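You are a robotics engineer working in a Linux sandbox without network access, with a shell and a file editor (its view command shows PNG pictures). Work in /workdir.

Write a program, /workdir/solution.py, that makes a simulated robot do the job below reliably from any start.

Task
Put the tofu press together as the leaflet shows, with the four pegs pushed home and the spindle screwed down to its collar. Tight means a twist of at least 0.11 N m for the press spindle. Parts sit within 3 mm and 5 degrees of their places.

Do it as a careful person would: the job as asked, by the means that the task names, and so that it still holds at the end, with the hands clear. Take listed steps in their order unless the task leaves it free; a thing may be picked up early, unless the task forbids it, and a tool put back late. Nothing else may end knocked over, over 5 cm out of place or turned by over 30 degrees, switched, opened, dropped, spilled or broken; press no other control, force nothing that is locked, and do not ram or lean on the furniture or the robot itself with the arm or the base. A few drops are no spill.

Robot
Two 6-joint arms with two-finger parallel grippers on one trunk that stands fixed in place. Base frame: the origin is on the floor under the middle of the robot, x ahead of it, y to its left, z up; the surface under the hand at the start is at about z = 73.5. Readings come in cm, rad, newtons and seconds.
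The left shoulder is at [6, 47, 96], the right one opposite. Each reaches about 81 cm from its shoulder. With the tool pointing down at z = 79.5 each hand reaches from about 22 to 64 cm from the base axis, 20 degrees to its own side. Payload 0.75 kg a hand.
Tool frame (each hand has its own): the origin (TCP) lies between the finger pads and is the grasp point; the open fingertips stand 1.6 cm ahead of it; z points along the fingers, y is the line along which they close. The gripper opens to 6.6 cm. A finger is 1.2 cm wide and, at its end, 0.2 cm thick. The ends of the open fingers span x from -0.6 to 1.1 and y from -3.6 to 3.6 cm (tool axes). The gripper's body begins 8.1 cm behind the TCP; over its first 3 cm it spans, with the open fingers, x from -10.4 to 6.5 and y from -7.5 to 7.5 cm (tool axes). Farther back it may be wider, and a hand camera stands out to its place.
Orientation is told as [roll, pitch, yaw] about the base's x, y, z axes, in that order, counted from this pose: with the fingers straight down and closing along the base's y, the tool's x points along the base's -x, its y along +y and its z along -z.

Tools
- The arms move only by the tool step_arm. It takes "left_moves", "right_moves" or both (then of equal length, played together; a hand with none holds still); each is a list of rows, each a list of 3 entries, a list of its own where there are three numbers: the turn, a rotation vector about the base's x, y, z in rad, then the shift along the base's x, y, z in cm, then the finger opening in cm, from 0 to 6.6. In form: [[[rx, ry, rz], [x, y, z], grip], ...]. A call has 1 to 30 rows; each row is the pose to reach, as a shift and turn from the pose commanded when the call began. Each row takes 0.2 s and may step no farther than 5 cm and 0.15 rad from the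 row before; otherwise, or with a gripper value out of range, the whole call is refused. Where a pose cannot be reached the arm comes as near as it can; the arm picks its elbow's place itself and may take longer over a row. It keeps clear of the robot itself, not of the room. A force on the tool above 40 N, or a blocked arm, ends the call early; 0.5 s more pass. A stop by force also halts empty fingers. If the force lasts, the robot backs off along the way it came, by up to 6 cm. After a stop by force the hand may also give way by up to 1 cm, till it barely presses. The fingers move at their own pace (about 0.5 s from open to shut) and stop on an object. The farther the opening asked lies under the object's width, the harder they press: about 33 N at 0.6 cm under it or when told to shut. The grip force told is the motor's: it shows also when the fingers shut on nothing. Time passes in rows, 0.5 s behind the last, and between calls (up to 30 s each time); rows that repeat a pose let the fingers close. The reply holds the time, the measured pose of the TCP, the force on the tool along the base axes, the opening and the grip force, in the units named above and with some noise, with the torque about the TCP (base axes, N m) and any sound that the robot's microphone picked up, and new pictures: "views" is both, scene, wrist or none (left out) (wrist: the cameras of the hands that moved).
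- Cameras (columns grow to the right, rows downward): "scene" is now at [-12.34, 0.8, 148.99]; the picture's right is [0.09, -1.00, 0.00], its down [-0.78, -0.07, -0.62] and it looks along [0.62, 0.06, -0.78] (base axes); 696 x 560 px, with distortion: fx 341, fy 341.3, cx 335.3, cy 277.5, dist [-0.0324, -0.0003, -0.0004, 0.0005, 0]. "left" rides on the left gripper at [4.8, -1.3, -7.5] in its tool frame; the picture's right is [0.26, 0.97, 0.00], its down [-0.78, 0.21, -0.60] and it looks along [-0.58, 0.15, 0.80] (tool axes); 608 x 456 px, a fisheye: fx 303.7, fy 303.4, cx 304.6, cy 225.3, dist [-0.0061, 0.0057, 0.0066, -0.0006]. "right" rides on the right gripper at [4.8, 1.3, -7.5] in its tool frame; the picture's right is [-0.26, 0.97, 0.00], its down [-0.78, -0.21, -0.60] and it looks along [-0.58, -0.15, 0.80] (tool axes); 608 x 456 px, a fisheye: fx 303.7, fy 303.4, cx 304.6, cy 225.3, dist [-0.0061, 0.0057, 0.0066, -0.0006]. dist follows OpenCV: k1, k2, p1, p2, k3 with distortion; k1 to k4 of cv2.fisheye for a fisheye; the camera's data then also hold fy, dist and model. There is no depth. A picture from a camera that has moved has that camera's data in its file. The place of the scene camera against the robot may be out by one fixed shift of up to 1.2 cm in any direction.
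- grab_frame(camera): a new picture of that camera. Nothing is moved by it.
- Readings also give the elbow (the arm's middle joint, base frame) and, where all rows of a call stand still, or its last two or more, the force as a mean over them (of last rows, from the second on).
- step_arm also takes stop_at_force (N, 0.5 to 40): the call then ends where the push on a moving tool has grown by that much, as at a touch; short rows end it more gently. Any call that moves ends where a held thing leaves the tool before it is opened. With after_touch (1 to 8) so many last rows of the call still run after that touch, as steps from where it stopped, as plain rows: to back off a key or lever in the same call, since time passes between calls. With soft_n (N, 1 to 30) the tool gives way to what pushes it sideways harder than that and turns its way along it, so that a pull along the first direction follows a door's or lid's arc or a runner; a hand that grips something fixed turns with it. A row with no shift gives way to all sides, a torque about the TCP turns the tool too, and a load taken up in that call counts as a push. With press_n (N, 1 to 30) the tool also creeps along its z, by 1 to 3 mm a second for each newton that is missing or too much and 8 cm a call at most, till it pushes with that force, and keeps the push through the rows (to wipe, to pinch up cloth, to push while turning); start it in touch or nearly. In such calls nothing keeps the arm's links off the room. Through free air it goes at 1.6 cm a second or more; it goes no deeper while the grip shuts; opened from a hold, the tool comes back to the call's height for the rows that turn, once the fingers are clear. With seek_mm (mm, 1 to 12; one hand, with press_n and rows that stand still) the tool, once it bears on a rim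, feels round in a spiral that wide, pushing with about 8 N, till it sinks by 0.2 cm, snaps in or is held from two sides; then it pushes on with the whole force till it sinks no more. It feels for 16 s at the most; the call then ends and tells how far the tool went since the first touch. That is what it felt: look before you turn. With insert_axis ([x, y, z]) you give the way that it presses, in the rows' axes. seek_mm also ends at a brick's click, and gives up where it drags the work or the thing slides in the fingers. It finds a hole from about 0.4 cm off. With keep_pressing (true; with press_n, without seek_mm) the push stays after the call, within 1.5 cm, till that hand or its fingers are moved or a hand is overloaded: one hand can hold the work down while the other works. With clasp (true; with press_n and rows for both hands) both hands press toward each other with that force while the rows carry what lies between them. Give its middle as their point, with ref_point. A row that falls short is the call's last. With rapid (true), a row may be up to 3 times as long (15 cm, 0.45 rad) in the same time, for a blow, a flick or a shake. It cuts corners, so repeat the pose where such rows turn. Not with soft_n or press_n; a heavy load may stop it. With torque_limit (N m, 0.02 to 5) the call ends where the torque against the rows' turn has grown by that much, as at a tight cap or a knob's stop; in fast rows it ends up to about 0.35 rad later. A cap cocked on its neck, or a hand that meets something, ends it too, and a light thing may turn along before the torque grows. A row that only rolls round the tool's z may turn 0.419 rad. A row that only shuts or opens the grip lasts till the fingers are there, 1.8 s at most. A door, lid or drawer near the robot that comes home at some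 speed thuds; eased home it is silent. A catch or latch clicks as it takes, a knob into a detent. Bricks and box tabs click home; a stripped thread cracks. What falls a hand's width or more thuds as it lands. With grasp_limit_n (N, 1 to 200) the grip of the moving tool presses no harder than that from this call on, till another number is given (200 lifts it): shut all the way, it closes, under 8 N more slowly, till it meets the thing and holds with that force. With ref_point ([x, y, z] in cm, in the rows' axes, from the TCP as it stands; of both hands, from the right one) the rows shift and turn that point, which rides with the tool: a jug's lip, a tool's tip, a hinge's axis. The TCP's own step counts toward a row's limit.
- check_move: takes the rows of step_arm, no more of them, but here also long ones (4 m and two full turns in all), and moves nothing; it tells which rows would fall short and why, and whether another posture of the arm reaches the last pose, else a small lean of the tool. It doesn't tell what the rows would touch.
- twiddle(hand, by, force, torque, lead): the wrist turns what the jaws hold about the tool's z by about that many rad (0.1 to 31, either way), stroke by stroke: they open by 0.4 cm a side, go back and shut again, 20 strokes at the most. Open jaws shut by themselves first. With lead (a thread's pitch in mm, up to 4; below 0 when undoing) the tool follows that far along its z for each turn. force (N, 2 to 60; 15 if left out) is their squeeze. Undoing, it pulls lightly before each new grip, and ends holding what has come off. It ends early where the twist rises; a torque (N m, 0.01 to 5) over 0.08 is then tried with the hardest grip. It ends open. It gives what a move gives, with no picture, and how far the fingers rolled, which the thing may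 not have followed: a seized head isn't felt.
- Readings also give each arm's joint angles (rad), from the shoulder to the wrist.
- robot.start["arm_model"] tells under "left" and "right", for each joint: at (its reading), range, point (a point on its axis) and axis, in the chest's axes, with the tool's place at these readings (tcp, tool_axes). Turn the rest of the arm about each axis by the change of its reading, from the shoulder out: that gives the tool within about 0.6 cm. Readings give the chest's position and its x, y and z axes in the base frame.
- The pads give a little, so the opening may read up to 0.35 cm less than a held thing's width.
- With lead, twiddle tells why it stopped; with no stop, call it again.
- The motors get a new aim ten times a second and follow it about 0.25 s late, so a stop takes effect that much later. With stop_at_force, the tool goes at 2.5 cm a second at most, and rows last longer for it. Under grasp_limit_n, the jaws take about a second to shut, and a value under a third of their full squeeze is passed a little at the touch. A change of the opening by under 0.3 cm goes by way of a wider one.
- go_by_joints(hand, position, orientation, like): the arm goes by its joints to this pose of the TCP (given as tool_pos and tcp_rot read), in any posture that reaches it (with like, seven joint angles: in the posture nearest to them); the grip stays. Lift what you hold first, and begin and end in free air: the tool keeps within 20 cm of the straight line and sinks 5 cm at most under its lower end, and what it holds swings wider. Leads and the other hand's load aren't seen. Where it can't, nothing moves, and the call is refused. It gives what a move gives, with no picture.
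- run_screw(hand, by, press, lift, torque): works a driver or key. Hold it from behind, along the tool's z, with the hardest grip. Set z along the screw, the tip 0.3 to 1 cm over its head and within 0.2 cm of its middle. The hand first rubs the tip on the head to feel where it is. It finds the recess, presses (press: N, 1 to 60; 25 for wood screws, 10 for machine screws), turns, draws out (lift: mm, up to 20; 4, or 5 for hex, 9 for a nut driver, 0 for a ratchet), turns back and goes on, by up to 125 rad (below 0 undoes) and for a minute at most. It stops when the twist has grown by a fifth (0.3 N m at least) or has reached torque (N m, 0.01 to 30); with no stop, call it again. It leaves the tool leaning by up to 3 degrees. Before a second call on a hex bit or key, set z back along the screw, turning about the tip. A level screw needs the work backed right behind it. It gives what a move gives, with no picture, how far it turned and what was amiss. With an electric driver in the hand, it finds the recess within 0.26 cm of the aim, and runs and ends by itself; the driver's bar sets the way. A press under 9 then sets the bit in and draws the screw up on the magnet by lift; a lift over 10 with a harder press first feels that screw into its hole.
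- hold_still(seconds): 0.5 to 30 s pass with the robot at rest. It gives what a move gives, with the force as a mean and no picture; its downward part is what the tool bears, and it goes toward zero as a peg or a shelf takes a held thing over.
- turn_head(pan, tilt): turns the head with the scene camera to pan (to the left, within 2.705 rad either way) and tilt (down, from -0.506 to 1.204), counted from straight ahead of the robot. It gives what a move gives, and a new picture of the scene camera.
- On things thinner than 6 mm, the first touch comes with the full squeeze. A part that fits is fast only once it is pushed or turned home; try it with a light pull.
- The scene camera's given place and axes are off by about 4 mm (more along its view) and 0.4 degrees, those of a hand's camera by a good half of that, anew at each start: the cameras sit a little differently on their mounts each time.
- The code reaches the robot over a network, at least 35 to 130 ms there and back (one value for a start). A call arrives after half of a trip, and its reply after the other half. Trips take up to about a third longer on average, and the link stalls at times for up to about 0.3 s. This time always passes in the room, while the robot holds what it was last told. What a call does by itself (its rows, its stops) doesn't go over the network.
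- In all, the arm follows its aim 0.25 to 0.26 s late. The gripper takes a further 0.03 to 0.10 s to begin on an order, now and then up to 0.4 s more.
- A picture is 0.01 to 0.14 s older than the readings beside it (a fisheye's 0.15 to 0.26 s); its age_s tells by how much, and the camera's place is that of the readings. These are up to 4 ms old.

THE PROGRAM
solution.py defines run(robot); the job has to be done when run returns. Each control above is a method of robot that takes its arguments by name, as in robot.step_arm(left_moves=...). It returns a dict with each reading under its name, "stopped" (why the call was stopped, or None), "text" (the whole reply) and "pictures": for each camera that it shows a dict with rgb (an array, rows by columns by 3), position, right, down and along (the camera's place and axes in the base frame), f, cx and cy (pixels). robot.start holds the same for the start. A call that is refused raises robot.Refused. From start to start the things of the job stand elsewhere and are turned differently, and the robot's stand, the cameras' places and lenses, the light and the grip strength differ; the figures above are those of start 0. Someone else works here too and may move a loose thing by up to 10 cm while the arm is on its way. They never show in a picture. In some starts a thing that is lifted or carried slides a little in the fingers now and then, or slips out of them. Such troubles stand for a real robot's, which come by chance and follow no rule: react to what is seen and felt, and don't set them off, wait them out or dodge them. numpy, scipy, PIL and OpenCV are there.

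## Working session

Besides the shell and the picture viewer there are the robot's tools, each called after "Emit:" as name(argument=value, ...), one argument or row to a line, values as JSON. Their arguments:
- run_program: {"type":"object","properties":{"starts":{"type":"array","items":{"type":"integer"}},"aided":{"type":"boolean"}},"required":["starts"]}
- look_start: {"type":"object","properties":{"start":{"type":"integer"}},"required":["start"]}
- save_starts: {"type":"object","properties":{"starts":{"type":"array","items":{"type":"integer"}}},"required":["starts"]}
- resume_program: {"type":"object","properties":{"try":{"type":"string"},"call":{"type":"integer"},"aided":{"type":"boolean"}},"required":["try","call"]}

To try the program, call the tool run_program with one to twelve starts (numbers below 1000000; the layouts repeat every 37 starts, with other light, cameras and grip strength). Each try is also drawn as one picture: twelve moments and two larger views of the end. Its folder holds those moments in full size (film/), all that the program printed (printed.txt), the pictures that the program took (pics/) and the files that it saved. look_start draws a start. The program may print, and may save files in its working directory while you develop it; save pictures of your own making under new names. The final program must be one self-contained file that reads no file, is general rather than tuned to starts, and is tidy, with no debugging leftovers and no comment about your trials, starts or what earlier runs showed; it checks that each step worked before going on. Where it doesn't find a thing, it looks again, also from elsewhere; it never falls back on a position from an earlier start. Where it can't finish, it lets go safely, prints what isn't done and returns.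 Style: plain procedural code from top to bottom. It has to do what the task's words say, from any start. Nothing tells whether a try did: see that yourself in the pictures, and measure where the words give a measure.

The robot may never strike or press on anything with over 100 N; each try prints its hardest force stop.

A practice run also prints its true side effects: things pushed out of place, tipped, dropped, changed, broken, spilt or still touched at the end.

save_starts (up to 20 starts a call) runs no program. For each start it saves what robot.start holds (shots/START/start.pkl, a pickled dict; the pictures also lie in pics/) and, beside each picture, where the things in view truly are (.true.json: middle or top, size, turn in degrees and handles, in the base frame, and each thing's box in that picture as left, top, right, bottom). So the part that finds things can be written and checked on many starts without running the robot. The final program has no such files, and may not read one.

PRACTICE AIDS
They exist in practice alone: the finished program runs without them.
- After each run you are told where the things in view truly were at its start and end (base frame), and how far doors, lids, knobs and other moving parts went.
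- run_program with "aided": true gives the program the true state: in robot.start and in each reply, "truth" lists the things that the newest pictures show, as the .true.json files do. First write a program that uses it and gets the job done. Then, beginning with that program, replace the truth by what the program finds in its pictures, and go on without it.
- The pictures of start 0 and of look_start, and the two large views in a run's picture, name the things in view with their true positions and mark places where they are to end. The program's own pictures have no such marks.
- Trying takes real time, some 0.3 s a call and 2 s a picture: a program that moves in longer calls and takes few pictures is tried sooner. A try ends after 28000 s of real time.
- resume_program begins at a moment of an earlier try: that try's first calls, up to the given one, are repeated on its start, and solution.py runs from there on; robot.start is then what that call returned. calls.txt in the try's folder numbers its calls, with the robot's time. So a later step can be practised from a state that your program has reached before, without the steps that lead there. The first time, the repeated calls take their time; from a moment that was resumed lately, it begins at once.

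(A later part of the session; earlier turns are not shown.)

```bash
cd /workdir; cat src/60*.py src/65*.py
```

```text
# ---------------------------------------------------------------- moving

# A joint stands off its command by a sag, plus a band of friction against the way it last moved.
SAG = np.array([0, -0.010, -0.003, 0, -0.002, 0])
BAND = np.array([0.004, 0.011, 0.008, 0.003, 0.002, 0.0045])
STRIDE = 1.1


def begin_arms():
    for arm in ARMS.values():
        arm.update(command=arm["read"] + SAG, sag=SAG.copy(), way=np.zeros(6), grip=WIDE)


def take_readings(reply):
    """Bring the estimate up to a reply's readings, and notice a part that has left a hand."""
    for hand, arm in ARMS.items():
        read = read_joints(reply, hand)
        wander(hand, 1.5 * norm((read - arm["read"]) * JOINT_PACE))
        arm.update(read=read, width=reply[hand + "_grip_width"])
    for hand, arm in ARMS.items():
        name = held_by(hand)
        if name and arm["width"] < max(0.2, arm["holding"] - 1.6):
            del PARENT[name]
            raise RuntimeError(f"the {PARTS[name]} has slipped out of the {hand} hand")


def rows_for(hand, commands):
    """The rows of one call through joint commands."""
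    start, poses = tool_pose(hand, ARMS[hand]["command"]), tool_pose(hand, commands)
    turned = Rotation.from_matrix(poses[:, :3, :3] @ start[:3, :3].T).as_rotvec()
    return [[a, b, float(ARMS[hand]["grip"])] for a, b in zip(turned.tolist(), (poses - start)[:, :3, 3].tolist())]


def row_count(hand, start, end, stride, swing):
    """How many rows a straight move of the joints takes at a stride in cm and a swing in rad."""
    poses = tool_pose(hand, np.linspace(start, end, 9))
    steps = to_step(inv(poses[:-1]) @ poses[1:])
    return int(8 * max(norm(steps[:, :3]).max() / stride, norm(steps[:, 3:]).max() / swing)) + 1


def send(robot, commands, **options):
    """One call that takes each given hand through its joint commands."""
    reply = robot.step_arm(**{hand + "_moves": rows_for(hand, some) for hand, some in commands.items()}, **options)
    for hand, arm in ARMS.items():
        if reply["stopped"] or hand in commands and "out of reach" in reply["text"]:
            arm.update(command=read_joints(reply, hand), way=np.zeros(6))
        elif hand in commands:
            arm["command"] = commands[hand][-1]
    take_readings(reply)
    return reply


def follow(robot, hand, path, learning=0.8, **options):
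    """Move an arm through postures, a row each, leading every joint by its sag and its friction.

    In free air a share of what it misses by is learnt as sag. A move that may touch learns
    nothing, and tells whether it was stopped.
    """
    arm = ARMS[hand]
    last, way, commands = arm["read"], np.zeros(6), [arm["command"]]
    for wanted in np.array(path) - posture(hand) + arm["read"]:
        moves = np.abs(wanted - last) > 0.0012
        way, last = np.where(moves, np.sign(wanted - last), way), np.where(moves, wanted, last)
        command = np.clip(wanted + arm["sag"] + BAND * way, JOINT_LOW - 0.12, JOINT_STOPS)
        commands += list(np.linspace(commands[-1], command, row_count(hand, commands[-1], command, 4.7, 0.14) + 1)[1:])
    for some in np.split(np.array(commands[1:]), range(30, len(commands) - 1, 30)):
        arm["way"] = way
        stopped = send(robot, {hand: some}, **options)["stopped"]
        if stopped and learning:
            raise RuntimeError(f"the {hand} arm was stopped: {stopped}")
        if stopped:
            return True
    arm["sag"] += learning * np.abs(arm["way"]) * (arm["command"] - arm["read"] - arm["sag"] - BAND * way)
    return False


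def glide(robot, hand, tool, stride=1.2, learning=0.5):
    """Move the tool straight to a pose."""
    start = pose_of(hand)
    step = to_step(inv(start) @ tool)
    count = int(max(norm(step[:3]), 10 * norm(step[3:])) / stride) + 1
    path = joints_for(hand, start @ from_step(np.outer(np.arange(1, count + 1) / count, step)))
    if leeway(path).min() < -0.1:
        raise RuntimeError(f"the {hand} arm cannot reach")
    return follow(robot, hand, path, learning)


def run_up(hand, tool, heading, pivot):
    """Postures two strides and one stride before a pose, at it, and one stride on along a heading.

    The tool tips a little about the pivot on the way, so that the elbow keeps sliding.
    """
    wrist = tool[:3, 3] - WRIST_TO_TCP * tool[:3, Z]
    outward = unit(wrist - shoulder(hand))
    lever, stretch = np.cross(wrist - pivot, outward), heading @ outward
    tipping = lever / (lever @ lever + 60) * (0 if stretch > 0.3 else min(0, -0.3 - 0.5 * stretch))
    strides = from_step(np.outer((-1, 0, 1), np.r_[STRIDE * heading, tipping]))
    before, there, beyond = joints_for(hand, shift(pivot) @ strides @ shift(-pivot) @ tool)
    if leeway(there) < -0.1:
        raise RuntimeError(f"the {hand} arm cannot reach")
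    step = np.copysign(np.maximum(np.abs(there - before), 0.005), there - before)
    return np.array([there - 2 * step, there - step, there, beyond])


def settle(robot, hand, tool, heading, within, points=(PAD,), attempts=4):
    """Come to a pose, by the same run-up every time, until given points of the tool are read to be there."""
    wanted = at(tool, np.array(points))
    path = run_up(hand, tool, heading, wanted.mean(0))[[0, 0, 1, 2]]
    for attempt, learning in enumerate((0.7, 0.6, 0.4, 0.3)[:attempts]):
        follow(robot, hand, path, learning)
        if off_line(at(pose_of(hand), np.array(points)) - wanted, heading) < within * (1 + attempt / 6):
            break


def off_line(errors, heading):
    """The largest of some errors, with their parts along a heading counting a third."""
    return norm(errors - np.outer(errors @ heading, heading) * 2 / 3).max()


def rest(robot, hand, rows=1):
    return send(robot, {hand: np.tile(ARMS[hand]["command"], (rows, 1))})["stopped"]


def set_grip(robot, hand, opening):
    ARMS[hand]["grip"] = opening
    if rest(robot, hand, 2):
        rest(robot, hand, 2)


def get_clear(robot, hand, ways):
    """Draw a hand and its load straight away from what is near, along the freest of the given ways."""
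    distances = np.arange(0, 12.1, 0.5)
    tools = shift(np.multiply.outer(distances, ways)) @ pose_of(hand)
    q = joints_for(hand, tools)
    gaps = np.minimum(2, room(hand, q, ARMS[hand]["width"]))
    merit = gaps + np.cumsum(np.minimum(gaps - gaps[0].clip(max=0), 0) - 9 * (leeway(q) < -0.07), 0)
    k, way = np.unravel_index(np.argmax(merit - 0.03 * distances[:, None]), merit.shape)
    if k:
        glide(robot, hand, tools[k, way], learning=0)


def parking(hand):
    return np.array([-0.25 * SIDE[hand], -0.5, 1.7, 0, 1.7, 0])


def travel(robot, hand, goal, opening=WIDE):
    """Take an arm to a posture by a clear route, sending the other away if it is in the way."""
    arm, other = ARMS[hand], OTHER[hand]
    if norm(goal - posture(hand)) < 0.01 and (held_by(hand) or arm["grip"] == opening):
        return
    size = arm["width"] if held_by(hand) else max(opening, arm["width"])
    crowded = not held_by(other) and room(hand, goal, size) < min(1.5, room(hand, goal, size, []))
    nodes = None if crowded else route(hand, goal, size)
    if nodes is None and not held_by(other) and norm(goal - parking(hand)) > 0:
        travel(robot, other, parking(other))
    for _ in range(2):
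        nodes = route(hand, goal, size) if nodes is None else nodes
    if nodes is None:
        raise RuntimeError(f"the {hand} arm finds no clear way")
    path = [nodes[0]]
    for node in nodes[1:]:
        path += list(np.linspace(path[-1], node, row_count(hand, path[-1], node, 3.9, 0.125) + 1)[1:])
    if not held_by(hand):
        arm["grip"] = opening
    may_slip(hand, 1)
    follow(robot, hand, [0.65 * path[0] + 0.35 * path[1], *path[1:-1], 0.3 * path[-2] + 0.7 * path[-1], path[-1]])


# ---------------------------------------------------------------- looking

def is_seen(quality, name):
    return name in quality and quality[name][0] > 10 and quality[name][1] > 0.5


def slipped_poses(name, widely):
    """Poses to which a held part may have sunk or swung between the pads."""
    pad = pose_of(PARENT[name]) @ shift(PAD)
    sinking = np.r_[unit(-pad[Z, :3] * [1, 0, 1]), 0, 0, 0]
    steps = [np.outer(np.arange(-0.8, 3, 0.4), sinking), np.outer((-0.2, -0.12, -0.06, 0.06, 0.12, 0.2), np.eye(6)[4])]
    if widely:
        steps += [np.outer(RANDOM.uniform(0, 2.5, 60), sinking) + RANDOM.normal(size=(60, 6)) * SLIP * [2, 1, 2, 1, 8, 1],
                  RANDOM.normal(size=(60, 6)) * SLIP * [7, 5, 7, 5, 8, 5]]
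    return pad @ from_step(np.vstack(steps)) @ inv(pad) @ pose_of(name)


def regain(name, pictures):
    """Find a part again that may not be where it was thought to be; True if it is found elsewhere."""
    pose, parent = pose_of(name), PARENT[name]
    if parent in HANDS:
        may_slip(parent, 2)
        present = fit_from(pictures, name, [pose])
        return fit_from(pictures, name, [pose_of(name), *slipped_poses(name, present < 0.5)]) > 0.47
    spread = RESTING if parent == "mat" else 3 * JOLT
    loosen(name, spread, shift(pose[:3, 3]))
    if fit_from(pictures, name, [pose, *jiggle(np.tile(pose, (8, 1, 1)), spread)]) > 0.5:
        return True
    return parent == "mat" and find(name, pictures, True) and is_seen(fit(pictures, [name]), name)


def look(robot, cameras=HANDS, doubted=None):
    """Take pictures and correct the estimate by them; returns them and how well each body matched."""
    rest(robot, "left")
    pictures = [prepare(robot.grab_frame(camera=camera)["pictures"][camera], camera) for camera in cameras]
    for hand in HANDS:
        wander(hand, 0.03)
        may_slip(hand, 0.15)
    for name in bodies()[1:]:
        loosen(name, JOLT / 12)
    before, changed = remember(), False
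    quality = fit(pictures, bodies())
    for name in bodies()[1:]:
        if quality[name][0] > 20 and (name == doubted or not is_seen(quality, name)):
            fitted = remember()
            if regain(name, pictures):
                before[1][name], changed = LOCAL[name], True
                before[2][SLOTS[name], SLOTS[name]] += np.diag(np.square(2 * JOLT))
            else:
                restore(fitted)
    if changed:
        restore(before)
        quality = fit(pictures, bodies())
    return [pin(picture) for picture in pictures], quality


def look_at(robot, hand, points, distance, across=None):
    """Bring a free hand's camera to where it looks down on some points."""
    q = plan_view(hand, [points], [distance, 1.2 * distance], (0.1, 0.35, 0.6, 0.85), [], across)
    if q is not None:
        travel(robot, hand, q)


def survey(robot, names, any_way=False):
    """Look the whole mat over, from above and with both hands, and find the named parts on it."""
    for hand in HANDS:
        travel(robot, hand, parking(hand))
    pictures = look(robot, ["scene"])[0]
    for hand, x, y in (("left", -10, 25), ("right", -12, -28), ("right", 8, -22), ("left", -4, 0)):
        patch = grid(np.linspace(-14, 14, 8), np.linspace(-18, 18, 10), [2]) + (x, y, 0)
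        look_at(robot, hand, at(pose_of("mat"), patch), 36)
        pictures += look(robot, [hand])[0]
    for name in names:
        PARENT.pop(name, None)
    for name in names:
        if not find_in_rack(name, pictures) and not find(name, pictures, any_way):
            find(name, pictures, True)
    fit(pictures, bodies())


def get_bearings(robot):
    """Find the mat and the large parts with the scene camera, and both hands by those."""
    for hand in HANDS:
        start = posture(hand)
        above = start - [0, 0.2, 0, 0, 0, 0]
        follow(robot, hand, [above, parking(hand)])
    for pan, tilt in ((0, 0.85), (0.15, 0.75), (-0.15, 0.95)):
        reply = robot.turn_head(pan=pan, tilt=tilt)
        take_readings(reply)
        for name in bodies():
            del PARENT[name]
        put("scene camera", None, stated_pose(reply["pictures"]["scene"]), [0.7] * 3 + [0.008] * 3)
        picture = prepare(reply["pictures"]["scene"], "scene")
        if find_mat(picture):
            for name in sorted(PARTS, reverse=True):
                find_in_rack(name, [picture])
            if find("bed", [picture]):
                break
    else:
        raise RuntimeError("the bed is not to be seen")
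    for name in ("beam", "lid"):
        find(name, [picture])
    fit([picture], bodies())
    for hand in HANDS:
        look_at(robot, hand, at(pose_of("bed"), model("bed")["points"][::4]) + (0, 8 * SIDE[hand], 0), 42)
        rest(robot, hand)
        find_hand(hand, prepare(robot.grab_frame(camera=hand)["pictures"][hand], hand))
```

```bash
cd /workdir; cat src/70*.py
```

```text
# ---------------------------------------------------------------- the leaflet

def job(label, kind, seat, depth, tips, guides=(), floor=0.0):
    """One part to fit.

    It goes in along its own -z toward its seat in the bed's axes, from the height at which its
    tips meet their holes (depth) to the one at which pushing ends (floor). Guides are the
    earlier jobs whose parts it goes into or onto, one for each tip.
    """
    return dict(label=label, kind=kind, seat=seat, depth=depth, hover=depth + 2.6, floor=floor,
                tips=np.array(tips, float), guides=guides)


def leaflet():
    ends, origin, level = (("left", -1), ("right", 1)), [(0, 0, 0)], turn(X, PI / 2)
    jobs = [job(f"{end} upright", "upright", shift((a * SOCKET_X, 0, PLATE)), 3.6, [(-1.5, 0, 0), (1.5, 0, 0)])
            for end, a in ends]
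    jobs += [job(f"lower {end} peg", "peg", shift((a * SOCKET_X, PEG_SHANK - 1.84, PLATE + LOWER_HOLE)) @ level,
                 PEG_SHANK, origin) for end, a in ends]
    jobs += [job(f"{end} slat", "slat", shift((a * SLAT_X, 0, PLATE)), 1.05, [(0, -2.2, 0), (0, 2.2, 0)])
             for end, a in ends]
    jobs += [job(f"{end} long side", "long side", shift((0, b * LONG_Y, PLATE)), 0.7, [(-4.5, 0, 0), (4.5, 0, 0)])
             for end, b in (("far", 1), ("near", -1))]
    jobs += [job(f"{end} short side", "short side", shift((a * SHORT_X, 0, PLATE)) @ turn(Z, PI / 2), 6.0,
                 [(-LONG_Y, 0, 1.5), (LONG_Y, 0, 1.5)], ("near long side", "far long side")) for end, a in ends]
    jobs += [job("lid", "lid", shift((0, 0, PLATE + 1.6)), 4.4, [(-5.8, 0, 0), (5.8, 0, 0)],
                 ("left short side", "right short side")),
             job("block", "block", shift((0, 0, PLATE + 5.8)), 1.0, origin, ("lid",)),
             job("beam", "beam", shift((0, 0, PLATE + SHOULDER_Z)), 4.6, [(-SOCKET_X, 0, 0), (SOCKET_X, 0, 0)],
                 ("left upright", "right upright"))]
    jobs += [job(f"upper {end} peg", "peg", shift((a * SOCKET_X, PEG_SHANK - 1.8, PLATE + UPPER_HOLE)) @ level,
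                 PEG_SHANK - 0.8, origin, (f"{end} upright",)) for end, a in ends]
    return jobs + [job("spindle", "spindle", shift((0, 0, PLATE + SHOULDER_Z + BEAM_TOP - COLLAR_Z)), COLLAR_Z,
                       origin, ("beam",), COLLAR_Z - THREAD_Z)]


JOBS = {entry["label"]: entry for entry in leaflet()}
FITTED = {}


def nearest_twin(name, pose):
    """Of the poses in which a part looks the same, the one nearest to how it is turned now."""
    twins = pose @ symmetries(name)
    return twins[np.argmax((twins[:, :3, :3] * pose_of(name)[:3, :3]).sum((1, 2)))]


def seat_of(job):
    return bed_frame() @ job["seat"]


def goal_of(job):
    """A job's seat, shifted and turned by as much as its guides stand off theirs."""
    seat, tips, moved = seat_of(job), job["tips"], []
    if not job["guides"] or any(FITTED.get(label) not in PARENT for label in job["guides"]):
        return seat
    for tip, label in zip(tips, job["guides"]):
        name = FITTED[label]
        moved.append(at(inv(seat) @ pose_of(name) @ inv(nearest_twin(name, seat_of(JOBS[label]))) @ seat, tip[None])[0])
    span = moved[-1] - moved[0]
    return seat @ shift(np.mean(moved - tips, 0) * [1, 1, len(moved) == 1]) @ turn(Z, np.arctan2(span[Y], span[X]))


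def misfit(name, job):
    """How high a part stands over its goal, how far its tips are off sideways, and how far it leans."""
    error = inv(nearest_twin(name, goal_of(job))) @ pose_of(name)
    off = at(error, job["tips"]) - job["tips"]
    return off[:, Z].mean(), norm(off[:, :2]).max(), np.arccos(min(1, error[Z, Z]))


def is_started(name, job):
    height, aside, lean = misfit(name, job)
    return -0.6 < height < job["depth"] - 0.3 and aside < 0.6 and lean < 0.25


def is_home(name, job, slack=0.0):
    """Whether a part is down in its place; the spindle only has to be down on its thread."""
    height, _, lean = misfit(name, job)
    allowed = {"spindle": 0.3, "peg": 0.13}.get(job["kind"], 0.18) + slack
    return is_started(name, job) and height < job["floor"] + allowed and (lean < 0.065 + slack / 4 or job["kind"] == "peg")


# ---------------------------------------------------------------- handling parts

def grip(robot, hand, name, grasp, width):
    """Shut the fingers on a part and check that they have it."""
    opening = ARMS[hand]["grip"]
    set_grip(robot, hand, 0)
    loosen(name, [0.08, 0.3, 0.08, 0.1, 0.02, 0.1], pose_of(hand) @ shift(PAD))
    if not width - 0.6 < ARMS[hand]["width"] < width + 0.3:
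        set_grip(robot, hand, opening)
        raise RuntimeError(f"the {hand} hand missed the {PARTS[name]}")
    ARMS[hand]["holding"] = width
    attach(name, hand)
    slid = to_step(LOCAL[name] @ grasp) * [1, 0, 1, 0, 1, 0]
    constrain(hand, name, grasp @ inv(from_step(slid)), [9, 0.04, 9, 0.015, 9, 0.015])


def reach_for(robot, hand, name, grasp, width):
    """Bring the open fingers round a part, making sure on the way that it is still there."""
    planned = pose_of(name) @ grasp
    cameras = HANDS if PARENT[name] in HANDS else [hand]

    def check():
        moved = to_step(inv(planned) @ pose_of(name) @ grasp)
        if norm(moved[:3]) > 1.5 or norm(moved[3:]) > 0.25:
            raise RuntimeError(f"the {PARTS[name]} has moved")

    travel(robot, hand, joints_for(hand, planned @ shift((0, 0, -STANDOFF))), jaw_opening(hand, name, planned, width))
    if not is_seen(look(robot, cameras, held_by(OTHER[hand]))[1], name) and PARENT[name] == "mat" and name != "bed":
        del PARENT[name]
        raise RuntimeError(f"the {PARTS[name]} is no longer where it was")
    check()
    settle(robot, hand, pose_of(name) @ grasp @ shift((0, 0, -3.3)), planned[:3, Z], 0.2)
    glide(robot, hand, pose_of(name) @ grasp @ shift((0, 0, -1.1)))
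    look(robot, cameras)
    check()
    glide(robot, hand, pose_of(name) @ grasp, 0.6, 0.4)
    if norm((pose_of(hand) - pose_of(name) @ grasp)[:3, 3]) > 0.18:
        glide(robot, hand, pose_of(name) @ grasp, learning=0)


def take(robot, hand, name, grasp, width, skewed=None):
    reach_for(robot, hand, name, grasp if skewed is None else skewed, width)
    grip(robot, hand, name, grasp, width)


def back_off(robot, hand, name):
    """Open the fingers round a part and draw the hand away."""
    back = -pose_of(hand)[:3, Z]
    set_grip(robot, hand, jaw_opening(hand, name, pose_of(hand), ARMS[hand]["holding"]))
    get_clear(robot, hand, [back, unit(back + UP), UP])


def let_go(robot, name, support):
    """Leave a part to a support, and look at how it stands."""
    hand = PARENT[name]
    attach(name, support)
    back_off(robot, hand, name)
    loosen(name, 1.5 * JOLT)
    shaken(hand)
    look(robot, doubted=name)


def shaken(hand):
    """Allow for what a hand's push may have done to its load and to the press."""
    may_slip(hand, 1)
    loosen("bed", JOLT * FLAT)
    for name in bodies():
        if PARENT[name] == "bed":
            loosen(name, JOLT * [1, 1, 0.3, 0.5, 0.5, 0.5] * (1 if LOCAL[name][Z, 3] > 3 else 0.3))


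def put_down(robot, name):
    """Set a held part down on a free spot of the mat."""
    hand = PARENT[name]
    get_clear(robot, hand, [UP])
    pose = plan_rest(name)
    travel(robot, hand, joints_for(hand, shift(4 * UP) @ pose @ inv(LOCAL[name])))
    look(robot, [hand], name)
    settle(robot, hand, shift(UP) @ pose @ inv(LOCAL[name]), -UP, 0.25)
    glide(robot, hand, shift(-0.3 * UP) @ pose @ inv(LOCAL[name]), 0.4, 0)
    let_go(robot, name, "mat")


def hand_over(robot, name, job):
    """Pass a part to the other hand, in a grasp that suits the job if there is one."""
    giver, (tools, widths, penalties) = PARENT[name], GRASPS[PARTS[name]]
    costs = np.minimum(final_costs(OTHER[giver], name, job), penalties + 20)
    _, _, taken, pose = best_handover(name, giver, inv(LOCAL[name])[None], [ARMS[giver]["holding"]], np.zeros(1), costs)
    if pose is None:
        return put_down(robot, name)
    travel(robot, giver, joints_for(giver, pose @ inv(LOCAL[name])))
    take(robot, OTHER[giver], name, tools[taken], widths[taken[1]])
    back_off(robot, giver, name)


def slide(robot, name, hand, grasp, width, steps):
    """Slide a part over the mat: gripped or, with no width, under the fingertips."""
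    reach_for(robot, hand, name, grasp, width)
    if width:
        set_grip(robot, hand, 0)
    poses = pose_of(name) @ steps[[0, *range(len(steps))]]
    follow(robot, hand, joints_for(hand, shift(-UP * (width == 0)) @ poses @ grasp), 0)
    put(name, "mat", poses[-1], RESTING)
    ARMS[hand]["holding"] = width
    back_off(robot, hand, name)
    survey(robot, [])


def make_way(robot, names, suits, variety):
    """Slide one of some parts to where a test holds for it, or else set a neighbour aside."""
    for name in names:
        plan = plan_slide(name, lambda: suits(name)) if name == "bed" or is_flat(name) else None
        if plan:
            return slide(robot, name, *plan)
    nearer = np.vstack([at(pose_of(name), model(name)["points"]) for name in names]) - (1, 0, 0)
    gaps = {other: body_distance(other, at(inv(pose_of(other)), nearer)).min()
            for other in bodies()[2:] if other not in names and PARENT[other] == "mat"}
    for other in sorted(gaps, key=gaps.get):
        pick = easiest_pick([other], variety) if gaps[other] < 8 else None
        if pick:
            take(robot, *pick)
            return put_down(robot, other)
    raise RuntimeError(f"the {PARTS[names[0]]} is out of reach")


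def is_flat(name):
    return np.ptp(at(pose_of(name), model(name)["points"])[:, Z]) < 3.2


def draw_bed_near(robot, job, variety):
    """Take a step toward having the bed within reach of both arms; True once it is."""
    if bed_excess() < (5 if "far long side" in FITTED else 1):
        return True
    make_way(robot, ["bed"], lambda name: bed_excess() < 0, variety)
    return False


# ---------------------------------------------------------------- fitting parts

def tool_at(name, job, height, aside=(0, 0)):
    """The tool's pose that holds a part at a height over its goal."""
    return nearest_twin(name, goal_of(job)) @ shift((*aside, height)) @ inv(LOCAL[name])


def watch(robot, name, job, anew):
    """Bring the free hand's camera to where it sees a part meet its place; anew, from another side."""
    hand = PARENT[name]
    tips, mouth = at(pose_of(name), job["tips"]), at(goal_of(job), job["tips"] + (0, 0, job["depth"]))
    own = at(pose_of(name), model(name)["points"])
    press = np.vstack([at(pose_of(other), model(other)["points"]) for other in ["bed", *FITTED.values()]])
    groups = [points[np.argsort(norm(points - spot))[:count]] for points, spots, count in
              ((own, tips, 50), (press, mouth, 80)) for spot in spots]
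    seated = tool_at(name, job, 0)
    sweep = joints_for(hand, np.array([pose_of(hand), seated, seated @ shift((0, 0, -STANDOFF))]))
    lines = [mouth.mean(0) - pose_of(each + " camera")[:3, 3] for each in (HANDS if anew else [hand])]
    q = plan_view(OTHER[hand], groups, (16, 20, 25, 32), (0.4, 0.65, 0.9, 1.15), sweep, lines)
    travel(robot, OTHER[hand], parking(OTHER[hand]) if q is None else q)


def line_up(robot, name, job, aside):
    """Hold a part half a stride over the mouth of its place, as exactly as the cameras can tell."""
    hand, heading, height = PARENT[name], -goal_of(job)[:3, Z], job["depth"] + STRIDE / 2
    settle(robot, hand, tool_at(name, job, height + 0.5, aside), heading, 0, at(LOCAL[name], job["tips"]), 1)
    for attempt in range(4):
        tool, tips = tool_at(name, job, height, aside), at(LOCAL[name], job["tips"])
        if attempt == 3 or attempt and off_line(at(tool, tips) - at(pose_of(hand), tips), heading) < 0.09:
            return run_up(hand, tool, heading, at(tool, tips).mean(0))[-1]
        settle(robot, hand, tool, heading, 0.06, tips)
        look(robot)


def rub(robot, name, job):
    """Move a part round in a small spiral while it bears lightly on what stops it."""
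    hand, height, share = PARENT[name], misfit(name, job)[0] - 0.45, np.linspace(0, 1, 20)[1:, None]
    spiral = 0.3 * np.minimum(share / 0.75, (1 - share) / 0.25) ** 0.7 * np.c_[np.cos(17 * share), np.sin(17 * share)]
    follow(robot, hand, joints_for(hand, np.array([tool_at(name, job, height, aside) for aside in spiral])), 0)


def start_in(robot, name, job, aside):
    """Lower a part through the mouth of its place, feeling for it if need be."""
    hand = PARENT[name]
    follow(robot, hand, [line_up(robot, name, job, aside)], 0)
    shaken(hand)
    look(robot)
    if not is_started(name, job):
        rub(robot, name, job)
        shaken(hand)
        look(robot)


def push_home(robot, name, job):
    """Push a started part on in steps, rubbing it free where it sticks; True once it goes no farther."""
    hand, stalls = PARENT[name], 0
    while stalls < 3 and is_started(name, job):
        before = misfit(name, job)[0]
        aim = max(job["floor"] - 0.4 - 0.2 * stalls, before - (1.6 if before < job["depth"] - 1.1 and not stalls else 0.9))
        if stalls:
            rub(robot, name, job)
        glide(robot, hand, tool_at(name, job, aim), 0.6, 0)
        shaken(hand)
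        look(robot)
        if aim < job["floor"] - 0.2 and is_home(name, job, 0.08 * stalls):
            return True
        stalls += before - misfit(name, job)[0] < 0.35
    return False


def centre(robot, name, job):
    """Nudge the lid, by its handle or by the block on it, to the middle of its play in the mould."""
    hand, aim = PARENT[name], (inv(seat_of(job)) @ goal_of(job))[:3, 3] * [1, 1, 0]
    for _ in range(5):
        off = (inv(seat_of(job)) @ pose_of(name))[:3, 3] * [1, 1, 0]
        if norm(off) < 0.1:
            break
        aim = np.clip(aim - 0.7 * off, -0.4, 0.4)
        glide(robot, hand, nearest_twin(name, seat_of(job) @ shift(aim)) @ inv(LOCAL[name]), learning=0)
        shaken(hand)
        look(robot)


def place(robot, name, job):
    """Push a part home from over its place, and let go."""
    hand = PARENT[name]
    for attempt in range(4):
        watch(robot, name, job, attempt > 0)
        look(robot, doubted=name)
        if not is_started(name, job):
            start_in(robot, name, job, RANDOM.normal(0, 0.03 * attempt, 2))
        if push_home(robot, name, job):
            if job["kind"] in ("lid", "block"):
                centre(robot, name, job)
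            let_go(robot, name, "bed")
            break
        glide(robot, hand, tool_at(name, job, job["depth"] + 1.2), learning=0)
        shaken(hand)
    if held_by(hand) or not is_home(name, job):
        raise RuntimeError("it is not home yet")


def fit_part(robot, job, variety):
    """Take a job's next step from how things stand; True once its part is seen to be home."""
    spare = [name for name in PARTS if PARTS[name] == job["kind"] and name not in FITTED.values()]
    known = [name for name in spare if name in PARENT]
    held = [name for name in known if PARENT[name] in HANDS]
    started = [name for name in known if is_started(name, job)]
    if started and not held and is_home(started[0], job, min(0.1, 0.04 * variety)):
        FITTED[job["label"]] = started[0]
    elif held and held == started:
        place(robot, held[0], job)
    elif held:
        name, hand = held[0], PARENT[held[0]]
        get_clear(robot, hand, [UP])
        costs = placing_costs(hand, name, job, symmetries(name) @ inv(LOCAL[name]), ARMS[hand]["holding"], slack=1)
        if costs.min() == np.inf:
            hand_over(robot, name, job)
        else:
            hover = goal_of(job) @ symmetries(name)[costs.argmin()] @ shift((0, 0, job["hover"]))
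            travel(robot, hand, joints_for(hand, hover @ inv(LOCAL[name])))
            place(robot, name, job)
    elif known:
        pick = plan_pick(job, started or known, variety) or easiest_pick(started or known, variety)
        if pick:
            take(robot, *pick)
        else:
            make_way(robot, known, is_grippable, variety)
    else:
        survey(robot, [name for name in PARTS if name not in PARENT], True)
    return job["label"] in FITTED


# ---------------------------------------------------------------- screwing the spindle down

SIXTH = PI / 3
PITCH = 0.5
TWIST = 0.2


def plan_stroke():
    """The hand that turns the spindle, its grasp on the knob, and how far it can turn in one stroke."""
    tools, widths, _ = GRASPS["spindle"]
    tools, options = tools[:, widths == KNOB_WIDTH].reshape(-1, 4, 4), []
    levels = pose_of("spindle") @ shift([(0, 0, 0), (0, 0, -misfit("spindle", JOBS["spindle"])[0])])
    for hand in HANDS:
        for sweep in (SIXTH, 2 * SIXTH):
            poses = [level @ turn(Z, -angle) for level in levels for angle in np.linspace(0, sweep, 4)]
            costs = holding_costs(hand, "spindle", poses, tools, WIDE - 0.6) + 3 / sweep
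            options.append((costs.min(), hand, tools[costs.argmin()], sweep))
    cost, hand, grasp, sweep = min(options, key=lambda option: option[0])
    if cost == np.inf:
        raise RuntimeError("no hand can turn the spindle")
    return hand, grasp, sweep


def turn_left(end):
    """How far the spindle has still to turn, clockwise, to stand as at the end of a stroke."""
    return to_step(inv(pose_of("bed") @ end) @ pose_of("spindle"))[5]


def on_thread():
    """The spindle's pose, set upright in the middle of its hole."""
    goal = goal_of(JOBS["spindle"])
    error = inv(goal) @ pose_of("spindle")
    return goal @ shift((0, 0, error[Z, 3])) @ turn(Z, np.arctan2(error[Y, X], error[X, X]))


def tighten(robot, job, variety):
    """Turn the spindle down by its knob, stroke by stroke; True once it is tight on its collar."""
    hand, grasp, sweep = plan_stroke()
    travel(robot, OTHER[hand], parking(OTHER[hand]))
    reach_for(robot, hand, "spindle", grasp, KNOB_WIDTH)
    end, proof = inv(pose_of("bed")) @ on_thread() @ turn(Z, -sweep), 0
    for _ in range(40):
        height = misfit("spindle", job)[0]
        grip(robot, hand, "spindle", grasp, KNOB_WIDTH)
        pace = 0.12 if height > 0.15 + PITCH * sweep / (2 * PI) else 0.035
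        angles = np.arange(pace, max(turn_left(end), 0.3) + pace / 2, pace)
        poses = on_thread() @ turn(Z, -angles) @ shift(np.outer(angles, (0, 0, -PITCH / (2 * PI))))
        stopped = follow(robot, hand, joints_for(hand, poses @ inv(LOCAL["spindle"])), 0, torque_limit=TWIST)
        attach("spindle", "bed")
        LOCAL["spindle"] = inv(pose_of("bed")) @ on_thread()
        set_grip(robot, hand, WIDE)
        loosen("spindle", [0.05, 0.05, 0.15, 0.01, 0.01, 0.08])
        loosen("bed", 3 * JOLT * FLAT)
        look(robot, [hand])
        # Two stops on the twist, with the collar seen to be down, prove it tight.
        proof = proof + (1 if stopped else 0.3) if misfit("spindle", job)[0] < 0.2 else 0
        if proof >= 2:
            back_off(robot, hand, "spindle")
            return True
        back = SIXTH * int((sweep - turn_left(end)) / SIXTH + 0.3)
        LOCAL["spindle"] = LOCAL["spindle"] @ turn(Z, back)
        angles = np.linspace(back, 0, int(back / 0.13) + 2)
        follow(robot, hand, joints_for(hand, on_thread() @ turn(Z, -angles) @ grasp), 0.6)
        if norm((pose_of(hand) - on_thread() @ grasp)[:3, 3]) > 0.18:
            glide(robot, hand, on_thread() @ grasp, learning=0)
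    raise RuntimeError("the spindle does not come down")


# ---------------------------------------------------------------- the whole job

def carry_on(robot, step, job):
    """Repeat a step until it reports success, drawing both hands clear after each setback."""
    setbacks, clear = 0, True
    for _ in range(30):
        try:
            for hand in () if clear else HANDS:
                back = pose_of(held_by(hand))[:3, Z] if held_by(hand) else -pose_of(hand)[:3, Z]
                get_clear(robot, hand, [back, UP])
            clear = True
            if step(robot, job, setbacks):
                return True
        except (RuntimeError, robot.Refused) as setback:
            print(f"{job['label']}: {setback}")
            setbacks, clear = setbacks + 1, False
            if setbacks > 5:
                break
    return False


def undone():
    """The jobs whose parts are not in place, also those that have come out again."""
    for label, name in list(FITTED.items()):
        if name not in PARENT or not is_home(name, JOBS[label], slack=0.14):
            del FITTED[label]
    return [label for label in JOBS if label not in FITTED]


def work_through(robot):
    """Fit, in the leaflet's order, whatever is not in place; True if every part has been fitted."""
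    fitted, passed = set(FITTED), set()
    for _ in range(len(JOBS) + 6):
        for label in [label for label in undone() if label not in passed][:1]:
            carry_on(robot, draw_bed_near, JOBS[label])
            if carry_on(robot, fit_part, JOBS[label]):
                fitted.add(label)
            elif label in fitted and carry_on(robot, withdraw, JOBS[label]):
                passed.add(label)
            else:
                return False
    return len(fitted) == len(JOBS)


def check_pegs(robot, job, variety):
    """Look closely at each peg, and take up again any that has worked its way out."""
    for hand in HANDS:
        for label in [label for label in FITTED if label.endswith(hand + " peg")]:
            name = FITTED[label]
            look_at(robot, hand, at(pose_of(name), model(name)["points"]), 15, [pose_of(name)[:3, Z]] * 3)
            loosen(name, JOLT)
            look(robot, [hand])
            if not is_home(name, JOBS[label]):
                del FITTED[label]
    return True


def withdraw(robot, job, variety):
    """Set down whatever is still held and take both hands clear."""
    for hand in HANDS:
        if held_by(hand):
            put_down(robot, held_by(hand))
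    for hand in HANDS:
        travel(robot, hand, parking(hand))
    return True


def find_all(robot, job, variety):
    get_bearings(robot)
    survey(robot, [name for name in PARTS if name not in PARENT])
    return True


def assemble(robot):
    """Fit all parts and screw the spindle down, with a check of the pegs before and after; True if it is tight."""
    if not work_through(robot):
        return False
    carry_on(robot, check_pegs, dict(label="checking the pegs"))
    work_through(robot)
    tight = carry_on(robot, tighten, JOBS["spindle"])
    carry_on(robot, check_pegs, dict(label="checking the pegs"))
    work_through(robot)
    return tight


def run(robot):
    begin_estimate(robot.start)
    begin_arms()
    FITTED.clear()
    tight = carry_on(robot, find_all, dict(label="finding the parts")) and assemble(robot)
    carry_on(robot, withdraw, dict(label="withdrawing"))
    left = undone() + ([] if tight else ["screwing the spindle down"])
    print("Not done: " + ", ".join(left) if left else "The press is put together.")
```

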